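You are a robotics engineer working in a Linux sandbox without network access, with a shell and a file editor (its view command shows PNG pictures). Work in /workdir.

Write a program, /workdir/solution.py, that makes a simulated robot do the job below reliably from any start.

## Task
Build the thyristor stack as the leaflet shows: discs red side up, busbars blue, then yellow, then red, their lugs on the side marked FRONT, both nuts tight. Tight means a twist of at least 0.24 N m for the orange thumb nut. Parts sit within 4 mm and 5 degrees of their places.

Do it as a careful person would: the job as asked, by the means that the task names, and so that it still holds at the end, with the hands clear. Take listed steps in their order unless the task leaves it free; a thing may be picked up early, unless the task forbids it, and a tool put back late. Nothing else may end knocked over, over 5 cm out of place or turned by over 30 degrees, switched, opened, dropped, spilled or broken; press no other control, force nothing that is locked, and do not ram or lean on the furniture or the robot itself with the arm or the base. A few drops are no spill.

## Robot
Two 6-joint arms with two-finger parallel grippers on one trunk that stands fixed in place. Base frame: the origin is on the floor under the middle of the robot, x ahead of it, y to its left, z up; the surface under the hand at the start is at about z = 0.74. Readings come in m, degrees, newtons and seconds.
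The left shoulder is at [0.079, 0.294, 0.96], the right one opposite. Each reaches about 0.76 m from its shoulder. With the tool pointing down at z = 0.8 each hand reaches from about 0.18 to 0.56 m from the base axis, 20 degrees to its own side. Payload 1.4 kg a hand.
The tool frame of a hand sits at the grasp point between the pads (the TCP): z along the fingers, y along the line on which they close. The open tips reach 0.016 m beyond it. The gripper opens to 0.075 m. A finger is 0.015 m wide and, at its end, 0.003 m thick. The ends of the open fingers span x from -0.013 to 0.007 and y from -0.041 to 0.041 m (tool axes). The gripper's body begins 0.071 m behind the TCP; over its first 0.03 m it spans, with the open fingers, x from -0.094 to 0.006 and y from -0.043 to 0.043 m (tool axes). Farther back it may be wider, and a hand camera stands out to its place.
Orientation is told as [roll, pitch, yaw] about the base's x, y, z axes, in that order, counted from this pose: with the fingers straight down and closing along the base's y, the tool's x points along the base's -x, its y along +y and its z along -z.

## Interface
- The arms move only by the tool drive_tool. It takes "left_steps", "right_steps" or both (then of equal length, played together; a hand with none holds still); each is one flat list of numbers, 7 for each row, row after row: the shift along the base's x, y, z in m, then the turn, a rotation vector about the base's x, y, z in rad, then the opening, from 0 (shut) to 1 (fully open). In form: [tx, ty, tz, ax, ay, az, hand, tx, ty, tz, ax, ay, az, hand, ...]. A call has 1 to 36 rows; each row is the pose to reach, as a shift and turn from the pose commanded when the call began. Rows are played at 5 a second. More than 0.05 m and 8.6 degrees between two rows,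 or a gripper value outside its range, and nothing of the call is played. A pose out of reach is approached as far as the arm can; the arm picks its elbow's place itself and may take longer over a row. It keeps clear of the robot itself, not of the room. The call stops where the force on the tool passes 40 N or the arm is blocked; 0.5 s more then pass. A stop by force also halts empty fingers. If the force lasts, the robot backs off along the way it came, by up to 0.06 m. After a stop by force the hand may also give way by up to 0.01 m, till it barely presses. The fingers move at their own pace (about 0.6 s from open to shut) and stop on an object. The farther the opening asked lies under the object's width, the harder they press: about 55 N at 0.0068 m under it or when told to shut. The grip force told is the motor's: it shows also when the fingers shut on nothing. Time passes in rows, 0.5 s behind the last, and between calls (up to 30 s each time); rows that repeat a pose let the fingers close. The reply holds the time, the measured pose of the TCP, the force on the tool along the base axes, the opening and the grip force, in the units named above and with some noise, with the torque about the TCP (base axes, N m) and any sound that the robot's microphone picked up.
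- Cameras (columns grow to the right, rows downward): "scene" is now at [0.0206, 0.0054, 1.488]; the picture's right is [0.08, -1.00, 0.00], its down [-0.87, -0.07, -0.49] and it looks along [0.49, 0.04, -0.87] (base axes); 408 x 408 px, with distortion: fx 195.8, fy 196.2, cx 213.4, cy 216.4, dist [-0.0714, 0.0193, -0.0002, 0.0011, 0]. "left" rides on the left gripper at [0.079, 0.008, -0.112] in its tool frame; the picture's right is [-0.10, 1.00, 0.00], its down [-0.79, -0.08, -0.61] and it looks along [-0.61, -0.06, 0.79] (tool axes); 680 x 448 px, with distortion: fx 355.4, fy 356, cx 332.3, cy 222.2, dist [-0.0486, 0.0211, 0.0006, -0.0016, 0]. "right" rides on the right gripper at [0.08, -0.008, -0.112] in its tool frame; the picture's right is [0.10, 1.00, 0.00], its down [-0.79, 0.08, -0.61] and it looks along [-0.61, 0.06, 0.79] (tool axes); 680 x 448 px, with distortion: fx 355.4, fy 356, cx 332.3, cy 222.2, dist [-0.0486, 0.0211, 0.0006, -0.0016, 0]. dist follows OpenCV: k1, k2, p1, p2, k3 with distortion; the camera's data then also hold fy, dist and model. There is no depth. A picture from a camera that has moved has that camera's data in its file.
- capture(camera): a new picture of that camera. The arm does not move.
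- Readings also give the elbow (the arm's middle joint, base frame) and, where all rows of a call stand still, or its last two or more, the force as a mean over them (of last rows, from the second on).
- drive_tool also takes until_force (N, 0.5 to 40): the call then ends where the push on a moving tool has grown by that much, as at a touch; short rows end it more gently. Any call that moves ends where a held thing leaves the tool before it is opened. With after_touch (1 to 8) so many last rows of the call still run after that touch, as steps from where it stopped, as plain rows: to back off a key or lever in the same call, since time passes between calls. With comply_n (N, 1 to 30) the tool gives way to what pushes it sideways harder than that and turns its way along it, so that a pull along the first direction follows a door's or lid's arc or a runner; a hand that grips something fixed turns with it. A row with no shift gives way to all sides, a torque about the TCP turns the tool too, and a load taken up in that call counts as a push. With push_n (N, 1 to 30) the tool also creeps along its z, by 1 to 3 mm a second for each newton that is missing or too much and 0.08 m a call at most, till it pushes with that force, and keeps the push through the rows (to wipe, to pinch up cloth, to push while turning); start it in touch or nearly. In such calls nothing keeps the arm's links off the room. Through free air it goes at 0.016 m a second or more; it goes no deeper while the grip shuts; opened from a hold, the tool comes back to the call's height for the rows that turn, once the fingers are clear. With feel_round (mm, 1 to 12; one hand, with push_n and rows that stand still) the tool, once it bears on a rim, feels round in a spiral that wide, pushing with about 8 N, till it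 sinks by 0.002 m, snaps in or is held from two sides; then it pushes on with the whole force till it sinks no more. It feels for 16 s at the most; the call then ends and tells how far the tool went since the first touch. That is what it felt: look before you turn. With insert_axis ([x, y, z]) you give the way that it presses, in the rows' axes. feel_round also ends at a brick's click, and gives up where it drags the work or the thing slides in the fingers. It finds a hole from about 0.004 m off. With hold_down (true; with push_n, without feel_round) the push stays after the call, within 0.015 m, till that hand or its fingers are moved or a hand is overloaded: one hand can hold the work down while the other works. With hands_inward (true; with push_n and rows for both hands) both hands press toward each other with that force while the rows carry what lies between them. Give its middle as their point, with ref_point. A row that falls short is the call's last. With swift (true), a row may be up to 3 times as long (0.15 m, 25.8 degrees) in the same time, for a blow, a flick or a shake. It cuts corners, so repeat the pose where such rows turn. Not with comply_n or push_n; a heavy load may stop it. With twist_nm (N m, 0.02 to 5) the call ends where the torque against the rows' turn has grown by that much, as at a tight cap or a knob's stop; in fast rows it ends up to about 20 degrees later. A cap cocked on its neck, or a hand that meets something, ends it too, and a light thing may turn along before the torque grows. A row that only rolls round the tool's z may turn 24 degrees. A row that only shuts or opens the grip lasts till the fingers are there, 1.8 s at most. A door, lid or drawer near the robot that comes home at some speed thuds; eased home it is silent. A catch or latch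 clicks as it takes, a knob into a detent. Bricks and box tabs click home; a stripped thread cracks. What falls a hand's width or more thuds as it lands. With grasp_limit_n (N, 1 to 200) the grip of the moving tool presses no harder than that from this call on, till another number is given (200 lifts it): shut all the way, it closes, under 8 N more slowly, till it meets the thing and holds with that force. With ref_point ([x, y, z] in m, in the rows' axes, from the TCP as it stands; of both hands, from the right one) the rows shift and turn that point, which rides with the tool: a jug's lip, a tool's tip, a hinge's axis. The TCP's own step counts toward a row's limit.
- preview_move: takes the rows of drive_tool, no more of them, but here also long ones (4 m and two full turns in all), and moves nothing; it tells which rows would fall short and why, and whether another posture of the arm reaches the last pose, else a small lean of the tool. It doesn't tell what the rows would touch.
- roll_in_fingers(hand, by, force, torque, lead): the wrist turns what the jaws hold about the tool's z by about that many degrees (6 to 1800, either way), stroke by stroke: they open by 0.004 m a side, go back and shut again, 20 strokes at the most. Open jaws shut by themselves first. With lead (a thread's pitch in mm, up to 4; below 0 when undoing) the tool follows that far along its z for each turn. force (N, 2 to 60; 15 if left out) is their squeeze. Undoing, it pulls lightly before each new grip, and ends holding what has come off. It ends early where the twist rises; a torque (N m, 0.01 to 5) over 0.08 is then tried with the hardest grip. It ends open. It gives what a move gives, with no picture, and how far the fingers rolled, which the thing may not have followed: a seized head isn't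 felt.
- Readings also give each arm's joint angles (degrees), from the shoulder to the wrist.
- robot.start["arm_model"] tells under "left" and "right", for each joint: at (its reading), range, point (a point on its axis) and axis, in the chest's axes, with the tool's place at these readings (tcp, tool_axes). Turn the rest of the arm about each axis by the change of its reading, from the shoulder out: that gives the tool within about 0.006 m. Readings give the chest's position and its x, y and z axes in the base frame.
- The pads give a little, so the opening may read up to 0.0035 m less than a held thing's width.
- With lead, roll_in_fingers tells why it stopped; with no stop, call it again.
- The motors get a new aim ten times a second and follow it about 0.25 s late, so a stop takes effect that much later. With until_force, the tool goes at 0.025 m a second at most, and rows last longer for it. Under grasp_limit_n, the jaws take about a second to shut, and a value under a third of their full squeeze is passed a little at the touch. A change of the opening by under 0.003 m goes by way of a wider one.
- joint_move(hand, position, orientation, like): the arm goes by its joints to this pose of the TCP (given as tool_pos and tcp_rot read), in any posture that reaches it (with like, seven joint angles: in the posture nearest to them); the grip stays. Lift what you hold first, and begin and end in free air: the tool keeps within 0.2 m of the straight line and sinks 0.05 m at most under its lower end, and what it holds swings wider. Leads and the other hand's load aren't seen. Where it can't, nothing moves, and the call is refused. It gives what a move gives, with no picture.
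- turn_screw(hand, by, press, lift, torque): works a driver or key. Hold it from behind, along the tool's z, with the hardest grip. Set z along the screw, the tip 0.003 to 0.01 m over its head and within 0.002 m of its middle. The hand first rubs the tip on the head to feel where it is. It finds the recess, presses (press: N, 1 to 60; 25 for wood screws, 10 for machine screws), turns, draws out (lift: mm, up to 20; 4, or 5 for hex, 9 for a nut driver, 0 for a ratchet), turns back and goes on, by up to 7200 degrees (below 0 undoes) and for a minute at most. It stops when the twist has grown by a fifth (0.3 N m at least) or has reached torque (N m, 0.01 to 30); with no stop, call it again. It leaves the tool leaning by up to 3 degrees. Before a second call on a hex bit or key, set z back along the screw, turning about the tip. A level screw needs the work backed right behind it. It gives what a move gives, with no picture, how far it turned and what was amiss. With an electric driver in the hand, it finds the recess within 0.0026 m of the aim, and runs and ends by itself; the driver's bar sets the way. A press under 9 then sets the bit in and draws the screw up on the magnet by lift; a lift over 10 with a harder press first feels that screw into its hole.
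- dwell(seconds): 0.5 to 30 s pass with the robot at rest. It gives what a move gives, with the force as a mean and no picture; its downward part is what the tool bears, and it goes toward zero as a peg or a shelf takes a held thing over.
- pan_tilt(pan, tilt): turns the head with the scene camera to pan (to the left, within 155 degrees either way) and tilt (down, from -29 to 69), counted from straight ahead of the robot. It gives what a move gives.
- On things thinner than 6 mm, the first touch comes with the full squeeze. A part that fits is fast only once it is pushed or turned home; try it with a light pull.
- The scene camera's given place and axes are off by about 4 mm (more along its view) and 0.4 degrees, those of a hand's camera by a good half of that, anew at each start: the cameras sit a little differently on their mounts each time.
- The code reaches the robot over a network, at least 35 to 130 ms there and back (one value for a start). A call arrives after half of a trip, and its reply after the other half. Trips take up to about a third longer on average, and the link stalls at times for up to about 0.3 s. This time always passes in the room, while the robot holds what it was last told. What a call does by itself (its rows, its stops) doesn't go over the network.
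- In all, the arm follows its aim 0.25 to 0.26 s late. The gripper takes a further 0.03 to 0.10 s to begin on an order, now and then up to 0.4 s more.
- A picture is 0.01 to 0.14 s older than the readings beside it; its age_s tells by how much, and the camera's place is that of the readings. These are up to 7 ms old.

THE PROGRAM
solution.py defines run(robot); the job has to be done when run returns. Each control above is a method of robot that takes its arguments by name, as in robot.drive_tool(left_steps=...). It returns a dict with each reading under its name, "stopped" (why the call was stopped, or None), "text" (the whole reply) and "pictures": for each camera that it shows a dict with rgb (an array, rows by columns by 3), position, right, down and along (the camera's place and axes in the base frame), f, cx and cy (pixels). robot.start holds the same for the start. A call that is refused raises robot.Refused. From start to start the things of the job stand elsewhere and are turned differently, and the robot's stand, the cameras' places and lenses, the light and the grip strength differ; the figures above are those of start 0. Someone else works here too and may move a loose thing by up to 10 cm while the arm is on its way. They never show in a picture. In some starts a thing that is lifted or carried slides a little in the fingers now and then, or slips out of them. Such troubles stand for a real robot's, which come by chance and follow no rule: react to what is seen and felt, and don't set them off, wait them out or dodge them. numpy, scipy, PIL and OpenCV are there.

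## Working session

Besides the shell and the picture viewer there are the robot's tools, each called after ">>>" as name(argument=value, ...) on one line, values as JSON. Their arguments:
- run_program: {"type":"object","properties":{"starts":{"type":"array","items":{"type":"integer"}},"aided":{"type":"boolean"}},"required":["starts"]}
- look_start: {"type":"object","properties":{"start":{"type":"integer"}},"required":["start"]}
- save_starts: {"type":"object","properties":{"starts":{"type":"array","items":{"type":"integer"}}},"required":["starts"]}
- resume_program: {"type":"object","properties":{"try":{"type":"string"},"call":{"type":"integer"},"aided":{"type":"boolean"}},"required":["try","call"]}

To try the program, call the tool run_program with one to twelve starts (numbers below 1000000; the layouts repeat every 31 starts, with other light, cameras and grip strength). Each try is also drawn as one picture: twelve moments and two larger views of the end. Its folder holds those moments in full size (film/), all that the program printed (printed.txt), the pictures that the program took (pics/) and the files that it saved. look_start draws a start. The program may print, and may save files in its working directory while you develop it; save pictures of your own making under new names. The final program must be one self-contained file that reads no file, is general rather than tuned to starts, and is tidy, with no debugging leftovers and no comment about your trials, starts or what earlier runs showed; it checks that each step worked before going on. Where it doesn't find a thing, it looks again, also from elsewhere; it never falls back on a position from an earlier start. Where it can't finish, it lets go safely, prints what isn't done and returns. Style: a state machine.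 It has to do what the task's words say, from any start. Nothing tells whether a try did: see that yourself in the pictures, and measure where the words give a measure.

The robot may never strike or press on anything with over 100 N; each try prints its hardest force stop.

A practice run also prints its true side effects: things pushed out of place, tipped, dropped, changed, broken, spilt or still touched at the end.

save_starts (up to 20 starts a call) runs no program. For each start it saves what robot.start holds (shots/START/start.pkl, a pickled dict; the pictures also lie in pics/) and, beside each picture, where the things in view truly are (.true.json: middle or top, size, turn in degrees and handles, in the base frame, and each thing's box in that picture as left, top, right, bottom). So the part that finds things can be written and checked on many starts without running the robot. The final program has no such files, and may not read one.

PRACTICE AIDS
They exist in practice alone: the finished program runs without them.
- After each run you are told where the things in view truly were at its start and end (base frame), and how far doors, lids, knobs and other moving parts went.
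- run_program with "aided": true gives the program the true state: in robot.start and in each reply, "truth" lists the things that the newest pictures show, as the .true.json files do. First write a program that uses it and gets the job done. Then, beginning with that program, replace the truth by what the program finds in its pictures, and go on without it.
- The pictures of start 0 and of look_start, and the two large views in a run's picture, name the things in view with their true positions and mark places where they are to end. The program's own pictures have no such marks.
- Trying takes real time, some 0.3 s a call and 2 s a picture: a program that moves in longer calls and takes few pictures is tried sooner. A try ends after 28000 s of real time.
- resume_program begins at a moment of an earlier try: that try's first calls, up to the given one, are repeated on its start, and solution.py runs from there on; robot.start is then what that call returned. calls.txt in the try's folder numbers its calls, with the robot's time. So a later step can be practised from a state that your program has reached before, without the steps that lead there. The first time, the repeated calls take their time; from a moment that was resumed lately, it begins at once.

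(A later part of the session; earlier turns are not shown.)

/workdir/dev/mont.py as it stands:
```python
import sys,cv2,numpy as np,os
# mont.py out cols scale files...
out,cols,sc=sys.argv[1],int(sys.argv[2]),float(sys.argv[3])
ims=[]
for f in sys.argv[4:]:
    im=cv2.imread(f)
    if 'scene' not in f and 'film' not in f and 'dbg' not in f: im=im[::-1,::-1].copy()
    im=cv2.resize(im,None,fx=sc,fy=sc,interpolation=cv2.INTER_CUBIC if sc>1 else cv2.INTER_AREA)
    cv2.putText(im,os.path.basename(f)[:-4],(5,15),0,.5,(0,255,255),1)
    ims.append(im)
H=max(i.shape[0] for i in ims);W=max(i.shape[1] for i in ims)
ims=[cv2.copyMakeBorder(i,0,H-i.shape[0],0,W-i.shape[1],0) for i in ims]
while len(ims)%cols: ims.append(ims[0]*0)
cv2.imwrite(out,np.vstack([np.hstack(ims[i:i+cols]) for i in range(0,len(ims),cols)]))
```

```bash
cd /workdir/runs; for s in 20 9 18; do echo == $s; awk -F'#' '{n=$2+0} n>=20 && n<=75' 020_start$s/log.txt | grep -v -e ' found' -e ' room' | cut -c1-240 | head -48; done
```

```text
== 20
#22  look l seen 13 innov 2.3  
#22  lettered True shown 1.00 [19.68 37.23 54.55]
#22 CHOOSE 63s 
#22 FETCH 65s insulator right cost 6.9 lean -20 at [0. 0. 7.] w42 from [  93. -213.]/46 to STACK tilt 0 z 15
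#25  look r seen 3 innov 3.2  | insu 0.72/57/10 true-est [ 2.54 -0.12 -0.14] tilt 0
#27  look r seen 3 innov 0.1  | insu 0.86/57/5 true-est [ 2.41  0.04 -0.2 ] tilt 0
#33  look r seen 4 innov 0.4  | insu 0.86/51/3 true-est [ 1.65  0.14 -1.8 ] tilt 0 inhand [0.05 0.07 2.02 1.21 3.76 0.03]
#33 BRING 94s 
#35 LOWER 108s 
#36  look l seen 8 innov 2.3 foot!0.60/35/0 | insu 0.00/0/inf true-est [ 2.17 -4.66 -2.87] tilt 4 inhand [0.05 0.07 2.02 1.21 3.76 0.03]
#37  look r seen 8 innov 2.7  | insu 0.92/50/0 true-est [ 1.71 -2.37 -1.87] tilt 4 inhand [-0.02  0.17  2.08  0.94  3.56  0.07]
#41  look l seen 8 innov 0.5 foot!0.51/35/0 | insu 0.00/0/inf true-est [ 2.4  -1.72 -1.95] tilt 3 inhand [-0.02  0.17  2.08  0.94  3.56  0.07]
#42  look r seen 7 innov 0.7 blue!0.64/28/1 | insu 0.88/50/0 true-est [ 2.02 -1.69 -1.24] tilt 3 inhand [-0.15  0.17  1.82  0.81  3.69  0.08]
#47  wiggle 2.0 [ 0.07  0.11  4.52  0.07 -0.02 -0.08] -> [ 1.53  0.89  4.95  0.12 -0.15 -0.14]
#48  wiggle 4.0 [ 1.53  0.89  4.95  0.12 -0.15 -0.14] -> [ 2.39  0.19  5.   -0.08 -0.42 -0.37]
#49  look l seen 7 innov 0.2 foot!0.41/34/0 thum!0.33/40/4 | insu 0.00/0/inf true-est [ 1.75 -1.37 -0.8 ] tilt 4 inhand [-0.15  0.18  1.82  0.81  3.69  0.08]
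#50  look r seen 7 innov 0.3  | insu 0.80/50/0 true-est [ 1.5  -1.33 -0.94] tilt 4 inhand [-0.14  0.21  1.73  0.71  3.64  0.1 ]
#50 TROUBLE the insulator does not go down
#50 RECOVER 156s 
#52  look r seen 9 innov 1.2  | insu 0.92/48/4 true-est [ 1.85 -1.64 -0.2 ] tilt 4 inhand [-0.76  0.32  0.94  0.9   4.62  0.08]
#52 BRING 161s 
#55 LOWER 174s 
#56  look l seen 11 innov 1.0 clam!0.55/51/7 thum!0.63/30/4 | insu 0.64/44/3 true-est [ 1.28 -2.15  0.49] tilt 4 inhand [-0.58  0.27  0.74  0.44  3.2   0.09]
#57  look r seen 9 innov 1.3  | insu 0.81/48/2 true-est [ 1.33 -1.28  0.32] tilt 4 inhand [-0.93  0.28  0.28  0.64  4.26  0.08]
#59  look l seen 12 innov 0.1  | insu 0.82/44/2 true-est [ 2.4  -0.51  0.26] tilt 4 inhand [-0.74  0.21  0.31  0.28  2.88  0.08]
#60  look r seen 8 innov 0.2  | insu 0.78/50/1 true-est [ 1.95 -1.14  0.71] tilt 4 inhand [-0.92  0.22  0.07  0.5   3.81  0.07]
#67  wiggle 2.5 [ 0.35 -0.28  2.72  0.09 -0.17  0.01] -> [ 1.01  0.88  2.93 -0.19 -0.4  -0.06]
#70 CHECK 215s 
#71  look r seen 10 innov 1.7  | insu 0.71/49/5 true-est [ 1.95 -0.61 -1.65] tilt 0
#72  look l seen 12 innov 0.1 thum!0.60/25/4 | insu 0.61/64/3 true-est [ 2.02 -0.83 -1.14] tilt 0
#75  look r seen 8 innov 1.7  | insu 0.93/60/0 true-est [ 2.24 -1.27  0.25] tilt 0
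== 9
#22  look r seen 10 innov 2.1  
#22 SEARCH 70s 
#24  look r seen 12 innov 1.3  
#24 SEARCH 75s 
#24 READ_FOOT 75s 
#27  look l seen 10 innov 2.1  
#27  lettered True shown 1.00 [16.51 33.62 49.62]
#27 CHOOSE 85s 
#27 FETCH 87s insulator right cost 7.9 lean -20 at [0. 0. 7.] w42 from [ 33. -90.]/42 to STACK tilt 0 z 16
#30  look r seen 9 innov 1.6  | insu 0.53/57/1 true-est [-1.45 -6.85 -0.08] tilt 0
#35  look r seen 10 innov 1.4  | insu 0.89/46/3 true-est [-1.4  -5.93  0.35] tilt 1 inhand [-0.81 -0.99  0.26 -4.08  3.15 -0.17]
#35 BRING 115s 
#37 LOWER 122s 
#38  look l seen 10 innov 0.5  | insu 0.00/0/inf true-est [-4.22 -8.5   1.28] tilt 5 inhand [-0.81 -0.99  0.26 -4.08  3.15 -0.17]
#39  look r seen 8 innov 1.3  | insu 0.75/48/1 true-est [-3.41 -7.47 -0.43] tilt 5 inhand [-0.59 -0.7   0.96 -3.83  2.78 -0.13]
#41  look l seen 10 innov 0.1 foot!0.40/25/0 | insu 0.00/0/inf true-est [-3.51 -7.76 -0.26] tilt 5 inhand [-0.59 -0.7   0.96 -3.83  2.78 -0.13]
#42  look r seen 7 innov 0.2  | insu 0.76/49/0 true-est [-3.57 -7.46 -0.66] tilt 5 inhand [-0.48 -0.65  1.08 -3.74  2.43 -0.12]
#49  wiggle 2.0 [ 0.15  1.27  4.03  0.18  0.08 -0.06] -> [-0.17  1.55  4.55  0.38 -0.15 -0.04]
#50  wiggle 4.0 [-0.17  1.55  4.55  0.38 -0.15 -0.04] -> [-0.27  1.36  4.51  0.65 -0.05  0.09]
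#51  look l seen 10 innov 0.1 foot!0.34/32/0 | insu 0.00/0/inf true-est [-3.1  -6.42 -0.55] tilt 5 inhand [-0.48 -0.65  1.08 -3.74  2.43 -0.12]
#52  look r seen 7 innov 1.1  | insu 0.69/48/0 true-est [-3.25 -7.06 -0.62] tilt 5 inhand [-0.46 -0.67  1.02 -3.79  2.16 -0.1 ]
#52 TROUBLE the insulator does not go down
#52 RECOVER 171s 
#54  look r seen 8 innov 0.9  | insu 0.85/46/1 true-est [-3.05 -6.92 -0.22] tilt 5 inhand [-0.67 -0.98  0.55 -4.28  2.49  0.1 ]
#54 BRING 177s 
#57 LOWER 191s 
#58  look l seen 12 innov 0.4 clam!0.76/21/3 thum!0.48/23/2 | insu 0.57/44/0 true-est [-3.81 -8.83  0.85] tilt 5 inhand [-0.62 -0.9   0.54 -3.88  2.3   0.11]
#59  look r seen 8 innov 1.2  | insu 0.87/47/0 true-est [-3.2  -7.55  0.73] tilt 5 inhand [-0.72 -1.13  0.2  -4.44  2.58  0.07]
#62  look l seen 11 innov 0.1 clam!0.90/20/3 | insu 0.59/44/0 true-est [-3.75 -7.6   0.61] tilt 5 inhand [-0.68 -1.08  0.29 -4.31  2.57  0.07]
#63  look r seen 7 innov 0.3  | insu 0.81/47/0 true-est [-3.56 -7.35  0.42] tilt 5 inhand [-0.63 -1.06  0.3  -4.49  2.52  0.08]
#67  wiggle 2.5 [-0.82  0.91  3.76  0.32  0.03 -0.02] -> [-0.36  1.14  3.64  0.04 -0.19  0.2 ]
#70 CHECK 231s 
#71  look r seen 9 innov 1.4  | insu 0.66/50/0 true-est [-4.   -7.82  1.22] tilt 0
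#72  look l seen 13 innov 0.1 clam!0.61/28/12 | insu 0.54/65/1 true-est [-3.94 -7.81  0.63] tilt 0
#72 CHOOSE 235s 
#72 FETCH 237s disc right cost 3.5 lean 10 at [-0.  0.  6.] w50 from [  37. -164.]/45 to [32. 79.]/-20
#75  look r seen 7 innov 0.7  | disc 0.82/60/2 true-est [-0.02 -5.96 -0.08] tilt 0
== 18
#21  look r seen 8 innov 0.7  | insu 0.68/56/1 true-est [-8.74 11.12 -0.1 ] tilt 0
#26  look r seen 9 innov 0.9  | insu 0.83/53/1 true-est [-8.11  9.96 -1.46] tilt 0 inhand [ 0.51  0.43  1.8   0.93 -1.66  0.03]
#26 BRING 84s 
#28 LOWER 93s 
#29  look l seen 9 innov 0.9  | insu 0.00/0/inf true-est [-10.14   8.57  -1.33] tilt 2 inhand [ 0.52  0.43  1.79  0.93 -1.66  0.03]
#30  look r seen 10 innov 1.3  | insu 0.83/53/1 true-est [-10.02   9.71  -1.58] tilt 2 inhand [ 0.59  0.52  2.05  1.04 -2.19  0.05]
#32  look l seen 10 innov 0.4  | insu 0.00/0/inf true-est [-10.26   9.05  -1.11] tilt 2 inhand [ 0.59  0.52  2.04  1.04 -2.19  0.05]
#33  look r seen 9 innov 0.2  | insu 0.81/53/0 true-est [-9.92  9.21 -2.48] tilt 2 inhand [ 0.68  0.56  2.18  1.01 -2.53  0.06]
#37  wiggle 2.0 [ 0.05 -0.45  4.98 -0.08 -0.13 -0.14] -> [-1.48  0.49  5.63  0.52 -0.3   0.01]
#38  wiggle 4.0 [-1.48  0.49  5.63  0.52 -0.3   0.01] -> [-0.38  1.13  5.25  0.31 -0.34 -0.07]
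#39  look l seen 9 innov 0.2 foot!0.59/34/1 | insu 0.00/0/inf true-est [-9.51 10.16 -1.42] tilt 2 inhand [ 0.68  0.56  2.18  1.01 -2.53  0.06]
#40  look r seen 8 innov 0.2  | insu 0.77/53/0 true-est [-9.87  9.77 -1.48] tilt 2 inhand [ 0.62  0.47  2.29  0.68 -2.34  0.06]
#40 TROUBLE the insulator does not go down
#40 RECOVER 138s 
#42  look r seen 10 innov 0.8  | insu 0.89/53/1 true-est [-10.13   9.41  -2.3 ] tilt 3 inhand [ 0.74  0.54  2.26  0.96 -2.9   0.06]
#42 BRING 145s 
#45 LOWER 158s 
#46  look l seen 12 innov 1.0  | insu 0.71/38/2 true-est [-10.25   8.74  -1.25] tilt 3 inhand [ 0.65  0.52  1.66  1.22 -2.86  0.07]
#47  look r seen 10 innov 0.6  | insu 0.79/53/1 true-est [-9.8   9.5  -1.87] tilt 3 inhand [ 0.67  0.51  1.92  1.21 -2.89  0.06]
#49  look l seen 12 innov 0.1  | insu 0.54/37/0 true-est [-9.76  9.6  -1.33] tilt 3 inhand [ 0.62  0.48  1.74  1.13 -2.62  0.06]
#50  look r seen 10 innov 0.1  | insu 0.74/53/0 true-est [-9.72  9.74 -1.78] tilt 3 inhand [ 0.65  0.48  1.86  1.37 -3.04  0.06]
#55  wiggle 2.0 [-0.74  0.64  4.64  0.05  0.3  -0.01] -> [-0.33  1.75  5.52  0.39  0.31 -0.1 ]
#56  wiggle 4.0 [-0.33  1.75  5.52  0.39  0.31 -0.1 ] -> [-1.09  1.02  5.13  0.04  0.15 -0.05]
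#57  look l seen 12 innov 0.1  | insu 0.77/30/5 true-est [ -8.25  10.59 -13.03] tilt 3 inhand [-1.29  0.5  13.46 -2.91  3.83  0.19]
#58  look r seen 6 innov 1.1 cool!0.68/22/4 | insu 0.58/48/1 true-est [ -8.98   9.27 -12.83] tilt 3 inhand [-0.73  0.64 13.54 -2.94  3.78 -1.41]
#58 TROUBLE the insulator does not go down
#58 RECOVER 204s 
#60  look r seen 10 innov 0.8  | insu 0.98/48/4 true-est [-10.02   9.13  -1.18] tilt 4 inhand [ 0.01  0.23  1.95 -2.57  2.39 -1.52]
#61 BRING 215s 
#65 LOWER 233s 
#66  look l seen 13 innov 0.6  | insu 0.81/16/6 true-est [-10.63   9.06   0.09] tilt 3 inhand [-0.09  0.16  1.04 -1.9   1.8  -1.53]
#67  look r seen 9 innov 1.0  | insu 0.88/48/1 true-est [-9.74  9.42 -0.85] tilt 3 inhand [-0.1   0.16  1.27 -2.18  2.08 -1.53]
#70  look l seen 12 innov 0.1  | insu 0.79/14/3 true-est [-10.03   9.46   0.2 ] tilt 3 inhand [-0.21  0.1   0.64 -1.76  1.81 -1.54]
#71  look r seen 9 innov 0.5  | insu 0.81/48/2 true-est [-9.6   9.49 -0.58] tilt 3 inhand [-0.18  0.09  1.1  -2.28  2.34 -1.54]
```

```bash
cd /workdir/runs; awk -F'#' '{n=$2+0} (n>=178 && n<=232) || (n>=372 && n<=545)' 020_start9/log.txt | grep -v -e ' room' | cut -c1-230
```

```text
#178 LOWER 516s 
#179  look r seen 6 innov 0.9  | disc 0.76/46/4 true-est [-3.6  -7.16 -0.62] tilt 1 inhand [-0.26 -0.6  -1.08  0.7  -0.12 -0.06]
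#180  look l seen 8 innov 1.3  | disc 0.68/38/3 true-est [-3.48 -7.03 -0.3 ] tilt 1 inhand [-0.33 -0.74 -1.38  0.09 -0.12 -0.03]
#182  look r seen 6 innov 0.1  | disc 0.76/46/0 true-est [-3.11 -6.33  0.23] tilt 2 inhand [-0.4  -0.88 -1.27  0.03  0.06 -0.05]
#183  look l seen 6 innov 0.3 blue!0.52/29/1 insu!0.48/29/0 | disc 0.54/39/0 true-est [-3.63 -7.24 -0.04] tilt 2 inhand [-0.2  -0.59 -1.45 -0.14  0.06 -0.05]
#190  wiggle 2.5 [ 1.56  1.94  2.95  0.48 -0.15 -0.12] -> [ 1.1   1.24  1.96  0.36 -0.16 -0.21]
#193 CHECK 544s 
#194  look l seen 8 innov 1.2 insu!0.50/36/1 | disc 0.78/32/3 true-est [-1.69 -4.7   2.5 ] tilt 0
#195  found insulator  true-est [-13.23 -22.49 -58.37] tilt 0
#195  look r seen 7 innov 0.2  | disc 0.75/61/1 true-est [-1.67 -4.16  2.43] tilt 0
#198  look l seen 7 innov 0.6 insu!0.11/63/1 | disc 0.72/47/2 true-est [-3.08 -7.84  1.01] tilt 0
#201  look r seen 8 innov 1.0 insu!0.39/38/2 | disc 0.74/43/12 true-est [ -6.26 -10.42   7.36] tilt 0
#201 TROUBLE the disc does not sit in its place
#201 RECOVER 564s 
#205 CHOOSE 572s 
#205 EXAMINE 572s 
#207  look l seen 9 innov 0.4 insu!0.67/61/18 disc!0.80/20/27 | disc 0.80/20/27 true-est [ -6.3  -10.38   7.35] tilt 0
#210  look r seen 7 innov 1.0 insu!0.59/61/3 | disc 0.52/23/0 true-est [-6.31 -9.73  7.31] tilt 0
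#210 TROUBLE the insulator is not seen clearly
#210 RECOVER 584s 
#213 CHOOSE 590s 
#213 SEARCH 590s 
#215  found insulator  true-est [-1.65 -5.17 -0.07] tilt 0
#215  look r seen 9 innov 1.2 disc!0.23/39/1 | disc 0.23/39/1 true-est [-6.34 -9.72  7.32] tilt 0
#215 SEARCH 595s 
#215 CHOOSE 595s 
#215 FETCH 597s disc right cost 13.7 lean 68 at [-0. -0. 14.] w50 from [2. 4.]/30 to [-111. -189.]/-45
#218  look r seen 4 innov 0.5 disc!0.47/38/1 | disc 0.47/38/1 true-est [-6.33 -9.73  7.32] tilt 0
#227  look r seen 5 innov 0.5 cool!0.51/81/4 | disc 0.65/26/11 true-est [-9.79 -9.66  1.49] tilt 3 inhand [ 0.11  0.38  5.89  1.34  2.08 -0.05]
#227 SET_ASIDE 619s 
#374 LOWER 1078s 
#375  look l seen 9 innov 0.2 busb!0.58/36/4 disc!0.47/34/7 | disc 0.47/34/7 true-est [-1.85 -5.39 -2.  ] tilt 39 inhand [-1.7   0.39 -1.28  0.47  0.58  0.02]
#376  look r seen 9 innov 2.6 disc!0.44/41/8 | disc 0.44/41/8 true-est [-4.73 -5.54 -0.77] tilt 39 inhand [-1.68  0.38 -1.33  0.47  0.58  0.02]
#381  look l seen 8 innov 0.1 busb!0.64/36/4 disc!0.48/27/2 | disc 0.48/27/2 true-est [-4.11 -8.18  1.08] tilt 36 inhand [-1.68  0.38 -1.35  0.47  0.58  0.02]
#382  look r seen 6 innov 1.7 yell!0.90/20/7 disc!0.39/41/10 | disc 0.39/41/10 true-est [-4.75 -6.63  0.31] tilt 36 inhand [-1.66  0.37 -1.36  0.47  0.58  0.02]
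#390  wiggle 2.0 [ 1.95 -0.43 10.73  0.16 -0.02  0.11] -> [ 2.52  0.14  9.95  0.03 -0.06  0.02]
#391  wiggle 4.0 [ 2.52  0.14  9.95  0.03 -0.06  0.02] -> [ 2.03 -0.46 10.45  0.12 -0.1   0.11]
#392  look l seen 9 innov 0.1 busb!0.66/35/3 | disc 0.64/14/5 true-est [-3.95 -4.81  0.74] tilt 36 inhand [-1.66  0.37 -1.36  0.47  0.58  0.02]
#393  look r seen 8 innov 1.2 disc!0.37/43/6 | disc 0.37/43/6 true-est [-5.2  -5.06  0.28] tilt 36 inhand [-1.65  0.37 -1.37  0.47  0.58  0.02]
#393 TROUBLE the disc does not go down
#393 RECOVER 1163s 
#395  found thumb nut  true-est [ 11.39 -13.04 -16.19] tilt 0 z 0.74 yaw -166.0
#395  found thumb nut  true-est [ 10.87 -12.15 -14.42] tilt 0 z 0.74 yaw -6.0
#395  look r seen 2 innov 0.1 foot!0.49/41/2 clam!0.20/46/0 cool!0.02/46/0 disc!0.33/49/5 | disc 0.33/49/5 true-est [  7.19  -9.17 -11.54] tilt 37 inhand [-1.65  0.37 -1.37  0.47  0.58  0.02] LOST clamp bar
#395 BRING 1174s 
#400 LOWER 1203s 
#401  found clamp bar  true-est [14.04 -8.57  2.71] tilt 0
#401  look l seen 7 innov 0.5  | disc 0.55/31/7 true-est [-2.78 -6.21 -0.31] tilt 41 inhand [-0.89 -0.01 -0.88 -1.8  -4.17  0.  ]
#402  found thumb nut moved 18 true-est [-6.01 -7.17 -0.03] tilt 0 z 0.74 yaw -6.0
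#402  found thumb nut moved 19 true-est [-6.38 -6.94  0.  ] tilt 0 z 0.74 yaw -166.0
#402  look r seen 8 innov 1.6 disc!0.39/46/9 | disc 0.39/46/9 true-est [-2.81 -5.63 -0.59] tilt 41 inhand [-2.34  0.45 -0.64 -1.74 -4.06  0.01]
#407  look l seen 7 innov 0.3  | disc 0.72/25/12 true-est [-4.14 -6.37 -0.92] tilt 33 inhand [  1.    -0.82   1.74 -12.94 -32.73   0.04]
#408  look r seen 6 innov 0.9 foot!0.66/41/0 | disc 0.56/50/2 true-est [-4.79 -7.21 -0.21] tilt 33 inhand [  2.13  -0.81   1.6  -13.99 -34.29  -0.12]
#408 TROUBLE the stack is not seen under the part
#408 RECOVER 1228s 
#410  look r seen 5 innov 0.8 foot!0.51/41/0 | disc 0.62/58/1 true-est [-4.52 -7.18 -0.98] tilt 33 inhand [  2.34  -0.91   1.88 -14.26 -34.3   -0.21]
#411 BRING 1242s 
#415 LOWER 1268s 
#416  look l seen 9 innov 0.9  | disc 0.77/31/0 true-est [-5.83 -6.25  0.04] tilt 0 inhand [  2.26  -0.87   1.97 -14.22 -34.19  -0.21]
#417  look r seen 6 innov 0.4 clam!0.41/29/1 | disc 0.56/45/0 true-est [-4.84 -6.75 -0.1 ] tilt 0 inhand [  2.41  -0.97   1.92 -14.46 -34.68  -0.22]
#419  look l seen 9 innov 0.2  | disc 0.73/30/0 true-est [-5.18 -6.73  0.11] tilt 0 inhand [  2.65  -1.06   2.09 -14.42 -34.59  -0.22]
#420  look r seen 5 innov 0.4 clam!0.44/27/1 disc!0.56/45/0 | disc 0.56/45/0 true-est [-5.32 -6.52 -0.32] tilt 0 inhand [  2.84  -1.16   2.09 -14.44 -34.62  -0.22]
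#427  wiggle 2.0 [-1.13  1.15 14.48  0.82  1.06 -0.18] -> [-0.77  2.68 14.58  1.09  1.03 -0.37]
#428  wiggle 4.0 [-0.77  2.68 14.58  1.09  1.03 -0.37] -> [-0.82  3.43 14.66  1.18  1.21 -0.48]
#429  look l seen 8 innov 0.4  | disc 0.74/31/7 true-est [-4.93 -5.71 -0.24] tilt 2 inhand [  2.33  -0.84   3.46 -14.26 -34.31  -0.21]
#430  look r seen 6 innov 1.4  | disc 0.53/45/1 true-est [-4.77 -6.1  -0.14] tilt 2 inhand [  3.16  -1.24   2.68 -14.58 -34.85  -0.23]
#430 TROUBLE the disc does not go down
#430 RECOVER 1336s 
#432  found clamp bar moved 48 true-est [-7.17 -9.2  -0.06] tilt 0
#432  look r seen 7 innov 1.3  | disc 0.59/44/0 true-est [-6.6  -5.46 -1.74] tilt 1 inhand [  3.02  -1.18   2.52 -14.63 -34.88  -0.25]
#433 SET_ASIDE 1355s 
#442  look r seen 3 innov 1.8  | disc 0.78/60/9 true-est [-4.14 -5.16 -1.25] tilt 0
#442 CHOOSE 1398s 
#442 FETCH 1399s disc right cost 4.6 lean 10 at [-0.  0.  6.] w50 from [  42. -199.]/34 to STACK tilt 0 z 105
#444  look r seen 3 innov 0.9  | disc 0.78/60/6 true-est [-4.48 -5.15 -0.83] tilt 0
#449  look r seen 3 innov 0.4  | disc 0.83/58/1 true-est [-3.17 -5.14  0.73] tilt 1 inhand [-0.84  0.03 -1.34 -0.33  0.42  0.01]
#449 BRING 1421s 
#453 LOWER 1442s 
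#454  look l seen 10 innov 0.5 busb!0.62/40/4 | disc 0.00/0/inf true-est [-1.99 -5.82  4.39] tilt 1 inhand [-0.84  0.03 -1.36 -0.33  0.42  0.01]
#455  look r seen 10 innov 2.7  | disc 0.69/58/1 true-est [-3.99 -6.53  1.96] tilt 1 inhand [-0.41 -0.18 -1.04 -0.53  0.16  0.01]
#455 TROUBLE the stack is not seen under the part
#455 RECOVER 1447s 
#457  look r seen 3 innov 1.5 foot!0.52/48/1 cool!0.15/113/0 cool!0.21/39/3 yell!0.25/20/0 disc!0.30/46/9 | disc 0.30/46/9 true-est [-4.16 -8.06 -6.97] tilt 41 inhand [-0.41 -0.18 -1.04 -0.53  0.16  0.01]
#458 BRING 1459s 
#459 TROUBLE the right arm finds no free way
#459 RECOVER 1469s 
#461  look r seen 8 innov 2.1 yell!0.85/20/7 disc!0.32/47/6 | disc 0.32/47/6 true-est [-7.37 -6.36 -1.7 ] tilt 39 inhand [-0.39 -0.18 -1.05 -0.53  0.15  0.01]
#462 BRING 1485s 
#463 TROUBLE the right arm finds no free way
#463 RECOVER 1495s 
#465  look r seen 6 innov 0.7 foot!0.59/51/0 yell!0.90/20/8 disc!0.35/46/6 | disc 0.35/46/6 true-est [-7.   -6.38 -2.2 ] tilt 39 inhand [-0.39 -0.19 -1.06 -0.54  0.15  0.01]
#466 SET_ASIDE 1511s 
#474  look r seen 6 innov 0.3  | disc 0.82/60/1 true-est [-4.11 -5.11  0.05] tilt 0
#474 CHOOSE 1542s 
#474 FETCH 1543s disc right cost 6.4 lean 20 at [-0.  0.  7.] w50 from [  46. -185.]/27 to STACK tilt 0 z 105
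#476  look r seen 8 innov 0.5 insu!0.55/22/2 | disc 0.84/61/1 true-est [-3.97 -5.18  0.1 ] tilt 0
#483  look r seen 7 innov 0.3 insu!0.50/22/2 | disc 0.84/55/3 true-est [-1.98 -5.71  0.48] tilt 0 inhand [-1.74  0.82 -2.64  0.4   1.1   0.01]
#483 BRING 1566s 
#486 LOWER 1589s 
#487  look l seen 12 innov 0.7  | disc 0.68/22/4 true-est [-7.29 -7.41  0.6 ] tilt 2 inhand [-0.89  0.33 -2.13  0.43  1.18  0.01]
#488  look r seen 6 innov 1.5 foot!0.66/47/0 | disc 0.80/41/1 true-est [-6.63 -6.94 -0.5 ] tilt 2 inhand [-0.29 -0.1  -1.79 -0.18  0.31  0.02]
#491  look l seen 12 innov 0.1  | disc 0.62/24/2 true-est [-8.48 -7.08  0.51] tilt 1 inhand [-0.06 -0.27 -2.06 -0.18  0.22  0.03]
#492  look r seen 8 innov 0.9  | disc 0.60/40/1 true-est [-7.22 -6.27  0.11] tilt 1 inhand [ 0.24 -0.47 -1.62 -0.57 -0.31  0.03]
#496  wiggle 2.5 [-0.71 -0.46  2.74 -0.08  0.18 -0.  ] -> [-1.93  1.11  4.07  0.17  0.37 -0.04]
#499 CHECK 1628s 
#500  look r seen 7 innov 0.8  | disc 0.72/50/9 true-est [-7.2  -6.47 -0.46] tilt 6
#501  look l seen 12 innov 0.1  | disc 0.80/61/0 true-est [-7.31 -6.44 -0.66] tilt 6
#504  look r seen 8 innov 1.0  | disc 0.79/61/7 true-est [-7.18 -7.21 -0.5 ] tilt 6
#507  look l seen 8 innov 0.5  | disc 0.82/61/0 true-est [-7.25 -7.08 -0.4 ] tilt 6
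#507 TROUBLE the disc does not sit in its place
#507 RECOVER 1648s 
#511 CHOOSE 1655s 
#511 FETCH 1657s disc right cost 5.0 lean 15 at [-0.  1.  7.] w50 from [-5.  3.]/20 to STACK tilt 6 z 104
#513  look r seen 7 innov 1.0  | disc 0.60/48/2 true-est [-7.14 -6.84 -0.52] tilt 6
#519  look r seen 6 innov 0.7  | disc 0.73/56/0 true-est [-7.77 -6.78 -1.08] tilt 6 inhand [-0.49  0.02 -0.22 -0.13  0.21 -0.  ]
#519 BRING 1675s 
#522 LOWER 1687s 
#523  look l seen 11 innov 0.4  | disc 0.64/25/3 true-est [-7.38 -6.56 -0.62] tilt 6 inhand [-1.14  0.15 -0.72 -0.03  0.45 -0.01]
#524  look r seen 7 innov 0.1  | disc 0.67/45/1 true-est [-7.02 -6.4  -0.41] tilt 6 inhand [-1.38  0.2  -0.88 -0.15  0.49 -0.01]
#526  look l seen 11 innov 0.1  | disc 0.58/24/0 true-est [-6.73 -6.23  0.17] tilt 6 inhand [-1.37  0.22 -0.68 -0.2   0.36 -0.  ]
#527  look r seen 8 innov 0.1  | disc 0.76/42/1 true-est [-6.35 -6.11  0.24] tilt 6 inhand [-1.81  0.3  -1.04 -0.16  0.86 -0.02]
#533  wiggle 2.5 [-0.29 -0.05  3.11  0.17  0.15  0.04] -> [-1.96 -0.38  3.98  0.21  0.24  0.13]
#536 CHECK 1721s 
#537  look r seen 7 innov 0.6  | disc 0.75/48/1 true-est [-7.31 -6.85  0.98] tilt 0
#538  look l seen 11 innov 0.1  | disc 0.67/61/2 true-est [-7.78 -6.75  0.3 ] tilt 0
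#538 CHOOSE 1724s 
#538 FETCH 1725s red busbar right cost 4.3 lean 0 at [ 22. -48.   6.] w18 from [123.  76.]/119 to [  17. -177.]/6
#543  look r seen 2 innov 0.8 foot!0.47/34/2 | red  0.82/44/1 true-est [-10.05  -4.4   -0.19] tilt 8
```

```bash
cd /workdir; rm -f m.png; python3 dev/mont.py m.png 2 0.7 runs/020_start6/dbg_143.jpg runs/020_start6/dbg_147.jpg runs/020_start6/dbg_157.jpg runs/020_start6/dbg_158.jpg
```

```text
(no output)
```

View /workdir/m.png

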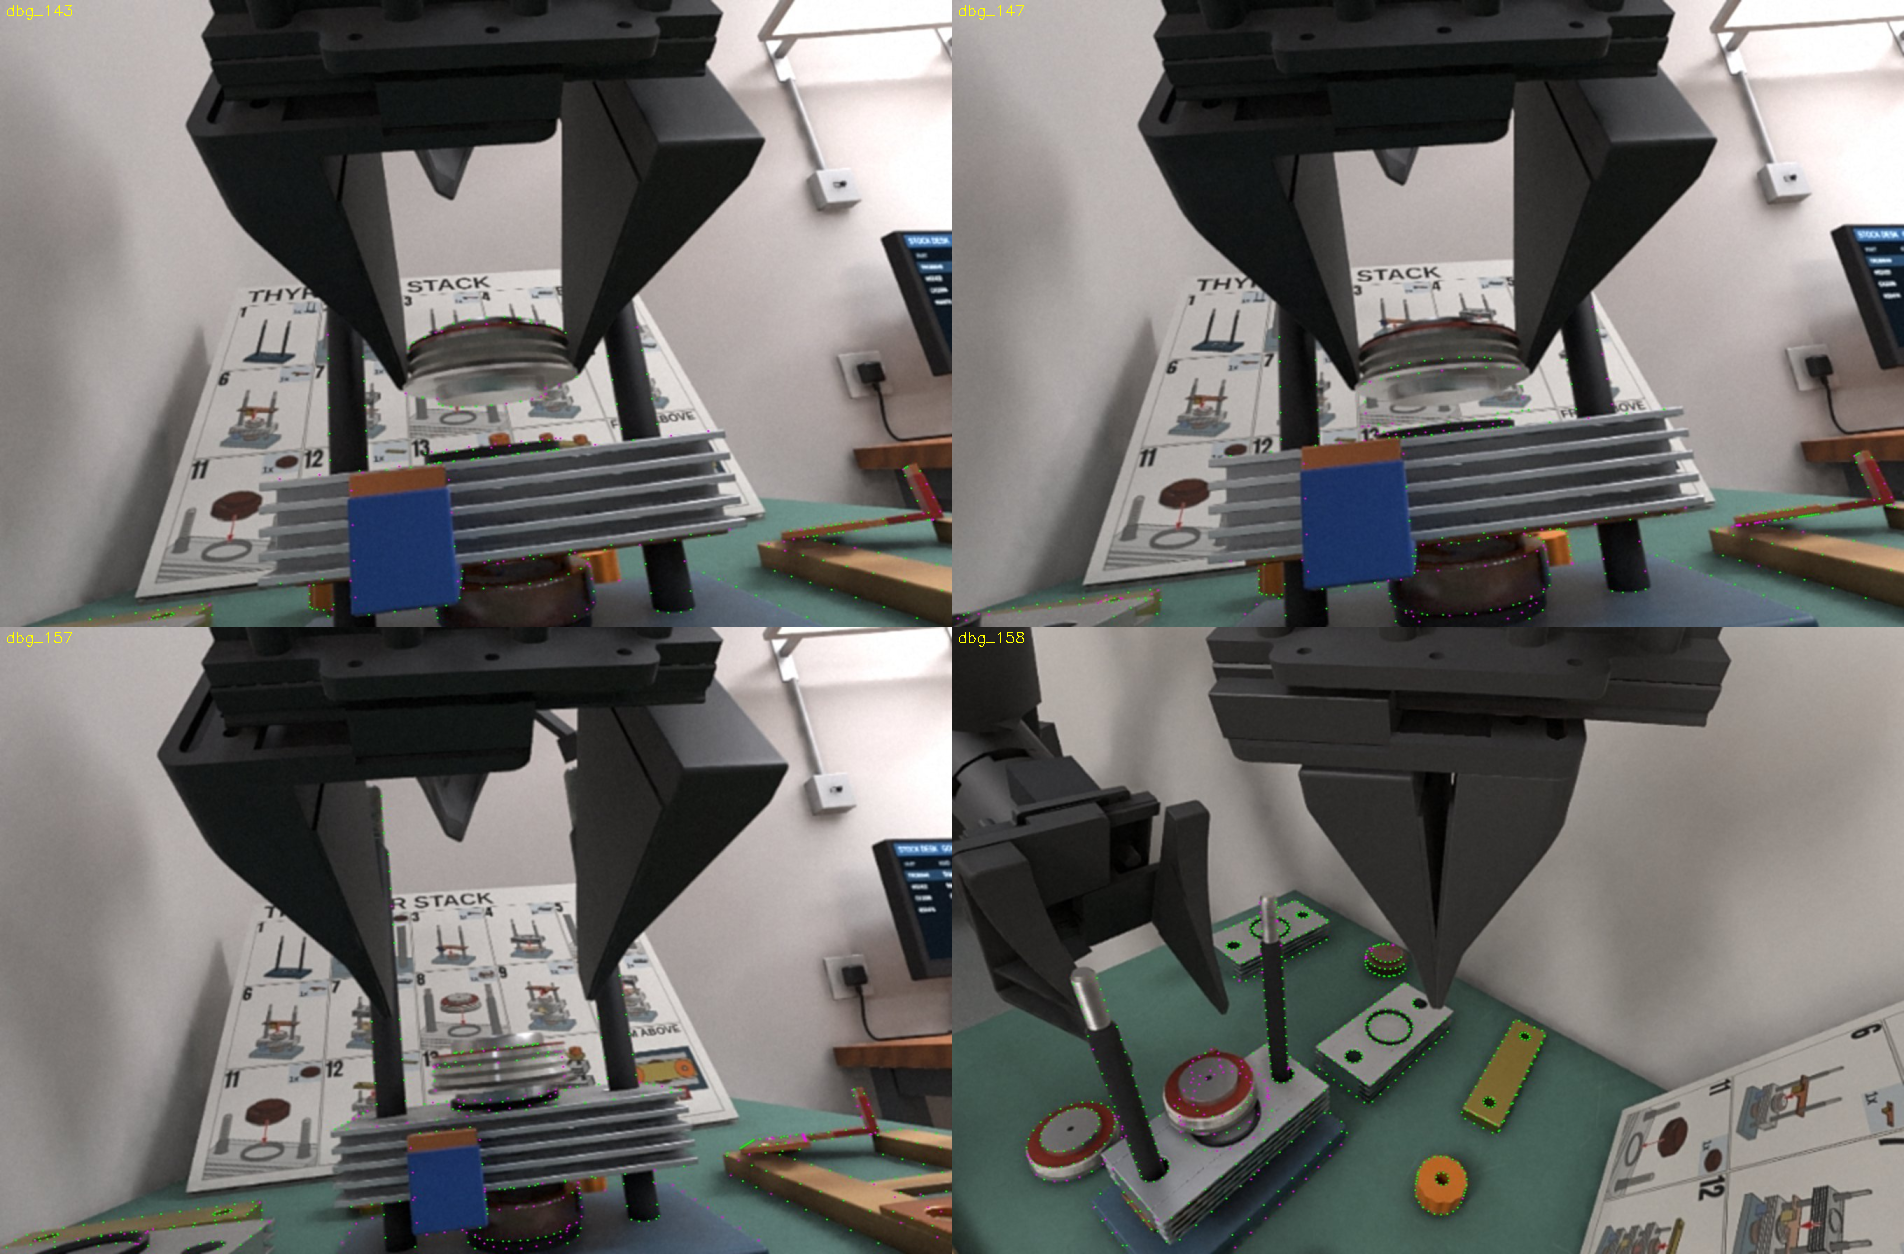

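```bash
cd /workdir/runs; awk -F'#' '{n=$2+0} (n>=355 && n<=374)' 020_start9/log.txt | grep -v -e ' room' | cut -c1-230; echo ==18;  awk -F'#' '{n=$2+0} (n>=138 && n<=156) || (n>=283 && n<=410)' 020_start18/log.txt | grep -v -e ' room' | cut -c1-230; echo == 20; awk -F'#' '{n=$2+0} (n>=180 && n<=200) || (n>=412 && n<=458)' 020_start20/log.txt | grep -v -e ' room' | cut -c1-230
```

```text
#355  look l seen 8 innov 1.1  | disc 0.81/58/1 true-est [-0.83 -7.5   0.02] tilt 1 inhand [-0.41 -1.44  0.35 -0.72  0.23 -0.01]
#355 SET_ASIDE 1005s 
#362  look l seen 4 innov 0.4 insu!0.08/26/1 | disc 0.77/60/2 true-est [-0.81 -4.97  0.19] tilt 0
#362 CHOOSE 1030s 
#362 FETCH 1031s disc right cost 3.0 lean 10 at [-0. -0.  6.] w50 from [  28. -223.]/31 to STACK tilt 1 z 104
#365  look r seen 3 innov 0.3  | disc 0.77/60/10 true-est [-1.16 -4.59  0.35] tilt 0
#370  look r seen 3 innov 0.3  | disc 0.86/59/2 true-est [ 0.52 -5.28  1.15] tilt 0 inhand [-1.7   0.39 -1.28  0.47  0.58  0.02]
#370 BRING 1056s 
#374 LOWER 1078s 
==18
#142 CHECK 441s 
#143  look l seen 12 innov 1.6  | blue 0.76/37/0 true-est [-9.31 11.01 -0.05] tilt 0
#144  look r seen 12 innov 0.1  | blue 0.71/55/0 true-est [-9.35 11.38 -0.11] tilt 0
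#144 CHOOSE 445s 
#144 FETCH 446s cooling block right cost 7.3 lean 52 at [48. -0. 10.] w56 from [-187. -175.]/-6 to STACK tilt 0 z 37
#148  look r seen 2 innov 0.6 cool!0.23/93/19 | cool 0.23/93/19 true-est [ 22.87 -20.17   1.02] tilt 0
#148 TROUBLE the cooling block is not seen
#148 RECOVER 457s 
#152 CHOOSE 466s 
#152 SEARCH 466s 
#154  found cooling block  true-est [-9.03 10.78  1.14] tilt 0
#154  look l seen 11 innov 0.7  | cool 0.41/61/12 true-est [-9.03 10.78  1.14] tilt 0
#154 SEARCH 472s 
#154 CHOOSE 472s 
#154 FETCH 473s cooling block right cost 9.6 lean 48 at [ 0.  0. 10.] w56 from [-155. -206.]/-8 to [194. 467.]/-50
#283  look r seen 8 innov 0.7 insu!0.48/52/0 | cool 0.80/91/1 true-est [-8.95 12.    0.86] tilt 0
#289  look r seen 8 innov 1.2 insu!0.36/50/0 | cool 0.64/74/1 true-est [-9.03 11.4  -2.4 ] tilt 1 inhand [-0.64 -0.    2.83  0.18  2.46  0.07]
#289 BRING 839s 
#290 LOWER 848s 
#291  look l seen 12 innov 0.2  | cool 0.73/41/1 true-est [-9.24  9.92  1.36] tilt 3 inhand [-2.07  0.48 -1.28  0.63 -0.79 -0.68]
#292  look r seen 4 innov 1.2  | cool 0.72/32/7 true-est [-8.36 12.97 -0.13] tilt 3 inhand [-3.06 -1.4   1.14  0.24  1.34 -0.23]
#294  look l seen 12 innov 0.0  | cool 0.55/42/7 true-est [-7.23 13.08 -0.19] tilt 2 inhand [-3.48 -1.91 -0.08  0.13 -0.09 -0.07]
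#295  look r seen 4 innov 0.3  | cool 0.62/32/4 true-est [-7.25 14.11 -0.61] tilt 2 inhand [-3.93 -2.67  1.3   0.05  1.51  0.17]
#300  wiggle 2.0 [-5.01  2.31  9.65  0.46  1.7   0.2 ] -> [-0.83 -1.23  1.79 -0.17  0.18 -0.03]
#303  wiggle 2.0 [-2.42 -1.94  4.44  0.04  0.76  0.52] -> [-2.84 -1.56  5.03 -0.01  0.75  0.4 ]
#304  wiggle 4.0 [-2.84 -1.56  5.03 -0.01  0.75  0.4 ] -> [-4.09 -2.81  4.74  0.16  0.84  0.55]
#305  look l seen 10 innov 0.1  | cool 0.86/84/10 true-est [-8.98 14.31  0.61] tilt 1 inhand [-2.12 -1.84  1.21  0.25  0.74  0.09]
#306  look r seen 9 innov 1.0 disc!0.42/26/0 | cool 0.63/27/0 true-est [-8.85 13.71  0.39] tilt 1 inhand [-1.67 -1.86  1.25  0.22  1.    0.1 ]
#306 TROUBLE the cooling block does not go down
#306 RECOVER 939s 
#308  look r seen 4 innov 0.8  | cool 0.69/32/1 true-est [-8.87 14.22 -0.62] tilt 2 inhand [-1.35 -1.91  1.39  0.13  1.18  0.1 ]
#308 BRING 950s 
#310 LOWER 958s 
#311  look l seen 12 innov 0.8  | cool 0.75/81/4 true-est [-9.41 13.52  0.  ] tilt 1 inhand [-0.96 -1.26  0.66  0.15  0.   -0.07]
#312  look r seen 3 innov 0.2  | cool 0.69/32/2 true-est [-9.59 13.52 -0.21] tilt 1 inhand [-0.72 -1.48  1.26  0.12  0.97  0.06]
#314  look l seen 12 innov 0.1  | cool 0.74/80/4 true-est [-10.04  13.15  -0.12] tilt 1 inhand [-0.54 -0.86  0.73  0.15 -0.11 -0.27]
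#315  look r seen 4 innov 0.2  | cool 0.69/32/3 true-est [-9.96 13.21 -0.6 ] tilt 1 inhand [-0.4  -0.93  1.35  0.13  1.   -0.15]
#320  wiggle 2.0 [-0.8  -0.01  4.39  0.04  0.41  0.05] -> [-1.06 -0.64  4.55 -0.36  0.4   0.13]
#321  wiggle 4.0 [-1.06 -0.64  4.55 -0.36  0.4   0.13] -> [-1.05 -0.7   4.08 -0.19  0.6   0.18]
#322  look l seen 7 innov 0.1  | cool 0.91/79/2 true-est [-9.4  12.64  0.12] tilt 1 inhand [-0.59 -0.64  0.84  0.26  0.34 -0.22]
#323  look r seen 8 innov 0.3 disc!0.38/26/2 | cool 0.67/27/1 true-est [-9.2  12.99  0.01] tilt 1 inhand [-0.7  -0.91  1.13  0.15  0.91 -0.06]
#323 TROUBLE the cooling block does not go down
#323 RECOVER 1032s 
#325  look r seen 3 innov 0.6  | cool 0.69/32/0 true-est [-10.36  12.88  -0.95] tilt 1 inhand [-0.48 -1.    1.37  0.08  1.16 -0.01]
#326 BRING 1051s 
#328 LOWER 1060s 
#329  look l seen 12 innov 0.2  | cool 0.82/83/7 true-est [-9.86 12.08  0.55] tilt 1 inhand [-1.04 -0.79  0.38 -0.11 -0.16 -0.19]
#330  look r seen 3 innov 0.1  | cool 0.69/32/3 true-est [-9.59 12.64 -0.36] tilt 1 inhand [-0.98 -0.88  1.15 -0.07  0.94 -0.09]
#333  look l seen 11 innov 0.0  | cool 0.85/84/5 true-est [-9.87 12.89  0.06] tilt 1 inhand [-0.72 -0.5   0.54 -0.25 -0.12 -0.33]
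#334  look r seen 4 innov 0.2  | cool 0.69/32/2 true-est [-9.79 12.73 -0.47] tilt 1 inhand [-0.74 -0.62  1.13 -0.17  0.89 -0.19]
#340  wiggle 2.0 [-1.25 -0.84  3.85  0.24  0.24  0.15] -> [-1.55 -0.71  4.13  0.05  0.54  0.3 ]
#341  wiggle 4.0 [-1.55 -0.71  4.13  0.05  0.54  0.3 ] -> [-0.96  0.34  4.09  0.17  0.54 -0.05]
#342  look l seen 9 innov 0.1  | cool 0.87/78/2 true-est [-10.16  11.68   0.44] tilt 1 inhand [-1.02 -0.62  0.53  0.    0.16 -0.14]
#343  look r seen 8 innov 0.4 disc!0.48/27/0 | cool 0.70/27/0 true-est [-9.4  12.87  0.01] tilt 1 inhand [-0.92 -0.5   0.8   0.01  0.61 -0.13]
#343 TROUBLE the cooling block does not go down
#343 RECOVER 1141s 
#345  look r seen 4 innov 0.4  | cool 0.72/32/1 true-est [-9.93 13.03  0.01] tilt 1 inhand [-0.8  -0.55  1.23  0.03  1.11 -0.09]
#346 SET_ASIDE 1159s 
#353  look r seen 7 innov 0.5 cool!0.56/77/3 blue!0.50/20/1 insu!0.35/43/0 | cool 0.82/93/0 true-est [-9.33 11.26  1.06] tilt 0
#353 CHOOSE 1194s 
#353 FETCH 1194s cooling block right cost 6.8 lean 52 at [34. -0. 10.] w56 from [ -30. -132.]/-69 to STACK tilt 0 z 82
#356  look r seen 10 innov 0.7 insu!0.45/29/0 | cool 0.75/101/1 true-est [-9.46 11.47  0.99] tilt 0
#361  look r seen 6 innov 0.6 cool!0.55/33/1 insu!0.45/38/0 | cool 0.72/74/1 true-est [-8.58 10.58  1.04] tilt 0 inhand [-2.2  -0.02 -0.43  0.24  0.09  0.06]
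#361 BRING 1217s 
#362 LOWER 1233s 
#363  look l seen 12 innov 0.1  | cool 0.68/34/2 true-est [-9.16 10.28  1.51] tilt 1 inhand [-2.85 -0.06 -0.84  0.38 -0.29  0.05]
#364  look r seen 4 innov 1.0  | cool 0.80/74/1 true-est [-9.1  11.55  1.31] tilt 1 inhand [-2.76 -0.02 -0.59  0.19  0.05 -0.04]
#366  look l seen 11 innov 0.1  | cool 0.83/42/3 true-est [-9.53 11.84  1.38] tilt 1 inhand [-1.76  0.08 -0.28  0.17 -0.05 -0.22]
#367  look r seen 4 innov 0.1  | cool 0.72/74/1 true-est [-9.71 11.53  1.43] tilt 1 inhand [-1.46  0.14 -0.51  0.08 -0.23 -0.26]
#374 CHECK 1275s 
#375  look r seen 6 innov 0.7  | cool 0.81/74/0 true-est [-11.42  11.49   0.74] tilt 0
#376  look l seen 10 innov 0.0  | cool 0.82/93/4 true-est [-10.42  11.58   1.08] tilt 0
#376 CHOOSE 1280s 
#376 FETCH 1281s disc right cost 4.7 lean 0 at [0. 0. 6.] w50 from [ 2. 75.]/-86 to STACK tilt 3 z 105
#378  look r seen 5 innov 0.4  | disc 0.80/25/1 true-est [-9.71 11.49  0.14] tilt 0
#384  look r seen 6 innov 1.0  | disc 0.83/53/1 true-est [-9.72 11.27  0.41] tilt 0 inhand [-1.36  0.23 -0.64 -0.16 -1.3  -0.  ]
#384 BRING 1313s 
#387 LOWER 1344s 
#388  look l seen 12 innov 1.0  | disc 0.00/0/inf true-est [-7.57 10.5   3.51] tilt 3 inhand [-1.37  0.23 -0.64 -0.17 -1.3  -0.  ]
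#389  look r seen 9 innov 1.9  | disc 0.74/57/0 true-est [-8.17 11.15  2.06] tilt 3 inhand [-1.57  0.2  -0.82 -0.25 -1.34 -0.  ]
#389 TROUBLE the stack is not seen under the part
#389 RECOVER 1350s 
#391  look r seen 10 innov 0.7  | disc 0.72/57/7 true-est [-8.02 11.41  1.67] tilt 1 inhand [-1.68  0.11 -0.97 -0.57 -3.08 -0.01]
#391 BRING 1360s 
#393 LOWER 1369s 
#394  look l seen 13 innov 0.2  | disc 0.82/38/3 true-est [-9.1  11.81 -0.15] tilt 3 inhand [-1.43  0.13 -0.33 -0.62 -3.22 -0.01]
#395  look r seen 9 innov 0.7  | disc 0.75/44/2 true-est [-9.4  11.81  0.01] tilt 3 inhand [-0.86  0.03  0.06 -0.9  -4.17 -0.01]
#398  look l seen 13 innov 0.1  | disc 0.73/37/0 true-est [-9.98 11.81 -0.06] tilt 4 inhand [-0.68  0.02  0.12 -0.9  -4.12 -0.01]
#399  look r seen 9 innov 0.5  | disc 0.76/41/1 true-est [-9.62 11.43  0.11] tilt 4 inhand [-0.57 -0.03  0.31 -0.94 -4.96 -0.  ]
#406  wiggle 2.5 [ 0.31  0.55  2.78 -0.1   0.07  0.04] -> [-1.01  0.02  3.02 -0.25  0.39  0.06]
#409 CHECK 1430s 
#410  look r seen 8 innov 0.6  | disc 0.79/48/1 true-est [-10.09  11.62  -0.03] tilt 0
== 20
#183  look l seen 7 innov 0.5 insu!0.31/32/0 | yell 0.75/56/3 true-est [ 1.07 -0.8  -0.4 ] tilt 0
#189 TROUBLE the yellow busbar slipped out
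#189 RECOVER 510s 
#189 AFTER_DROP 510s 
#190   STOP stopped in row 1 (left hand): the held thing left the tool; the commanded pose is now the measured one
#190 CHOOSE 511s 
#190 SEARCH 511s 
#193  found yellow busbar  true-est [ 0.21  0.39 -2.36] tilt 0
#193  look r seen 7 innov 0.7  | yell 0.26/47/9 true-est [ 0.21  0.39 -2.36] tilt 0
#193 SEARCH 520s 
#193 CHOOSE 520s 
#193 EXAMINE 520s 
#196  look l seen 7 innov 3.4  | yell 0.78/63/10 true-est [ 1.26 -0.05 -0.62] tilt 0
#199  look r seen 8 innov 1.0  | yell 0.76/62/2 true-est [ 1.13 -0.18 -0.62] tilt 0
#199 CHOOSE 536s 
#199 FETCH 536s yellow busbar left cost 2.4 lean 48 at [ -0. -48.   9.] w18 from [173.  -2.]/3 to STACK tilt 0 z 79
#418  look r seen 1 innov 0.0  | clam 0.83/36/1 true-est [ 3.   -2.7  -0.27] tilt 0 inhand [-1.48 -0.17 -0.15 -0.11 -0.38  0.21]
#418 BRING 1158s 
#420 LOWER 1172s 
#421  look l seen 5 innov 0.3  | clam 0.89/46/1 true-est [ 2.   -2.28 -1.27] tilt 0 inhand [-0.74 -0.11 -0.01 -0.17 -0.32  0.15]
#422  look r seen 5 innov 0.4  | clam 0.95/37/0 true-est [ 2.55 -1.87 -0.99] tilt 0 inhand [-0.82 -0.11  0.02 -0.06 -0.26  0.14]
#426  look l seen 5 innov 0.1  | clam 0.91/44/1 true-est [ 2.23 -1.65 -0.83] tilt 0 inhand [-0.44 -0.03  0.27 -0.1  -0.12  0.07]
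#427  look r seen 4 innov 0.3  | clam 0.95/37/0 true-est [ 2.45 -1.61 -0.67] tilt 0 inhand [-0.54 -0.03  0.09 -0.04 -0.26  0.07]
#432  wiggle 2.0 [-1.    0.74  3.93  0.38  0.57  0.13] -> [-1.08  0.93  4.12  0.3   0.26 -0.29]
#433  wiggle 4.0 [-1.08  0.93  4.12  0.3   0.26 -0.29] -> [-1.18 -0.24  3.89  0.41  0.47 -0.15]
#434  look l seen 4 innov 0.1  | clam 0.89/37/5 true-est [ 1.61 -1.63 -0.55] tilt 2 inhand [-0.32 -0.03 -0.41  0.06 -1.81  0.15]
#435  look r seen 5 innov 0.8 insu!0.36/25/1 | clam 0.96/24/2 true-est [ 1.77 -2.02 -0.49] tilt 2 inhand [-0.13  0.02 -1.07  0.17 -2.54 -0.04]
#435 TROUBLE the clamp bar does not go down
#435 RECOVER 1253s 
#437  look r seen 5 innov 0.2  | clam 0.96/26/0 true-est [ 2.27 -2.36 -0.83] tilt 2 inhand [-0.21  0.09 -1.02  0.16 -2.45 -0.17]
#437 BRING 1260s 
#438 LOWER 1263s 
#439  look l seen 4 innov 0.0  | clam 0.86/44/1 true-est [ 2.17 -2.23 -0.88] tilt 0 inhand [-0.43  0.03 -1.39  0.1  -2.59 -0.13]
#440  look r seen 5 innov 0.7  | clam 1.00/26/1 true-est [ 1.95 -2.08 -0.82] tilt 0 inhand [-0.23  0.12 -1.06  0.11 -2.42 -0.25]
#443  look l seen 4 innov 0.1  | clam 0.80/44/0 true-est [ 1.54 -2.02 -1.17] tilt 0 inhand [-0.37  0.14 -1.04  0.21 -2.13 -0.26]
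#444  look r seen 5 innov 0.4  | clam 1.00/26/0 true-est [ 2.5  -1.56 -1.38] tilt 0 inhand [-0.26  0.13 -1.05  0.16 -2.4  -0.28]
#450 CHECK 1296s 
#451  look r seen 4 innov 0.2  | clam 0.96/45/3 true-est [ 1.85 -2.04 -1.46] tilt 0
#452  look l seen 3 innov 0.3  | clam 0.80/55/4 true-est [ 1.56 -1.92 -1.33] tilt 0
#452 CHOOSE 1300s 
#452 FETCH 1300s thumb nut right cost 5.8 lean 40 at [ 0.  0. 11.] w31 from [-60. 137.]/46 to STACK tilt 0 z 188
#454  look r seen 1 innov 0.9  | thum 0.88/40/2 true-est [ 1.54 -2.35  0.08] tilt 0 z 0.74 yaw -108.0
```

```bash
cd /workdir; rm -f m.png; python3 dev/mont.py m.png 3 0.47 runs/020_start9/dbg_{375,376,395,454,455,457,195,201,500}.jpg
```

```text
(no output)
```

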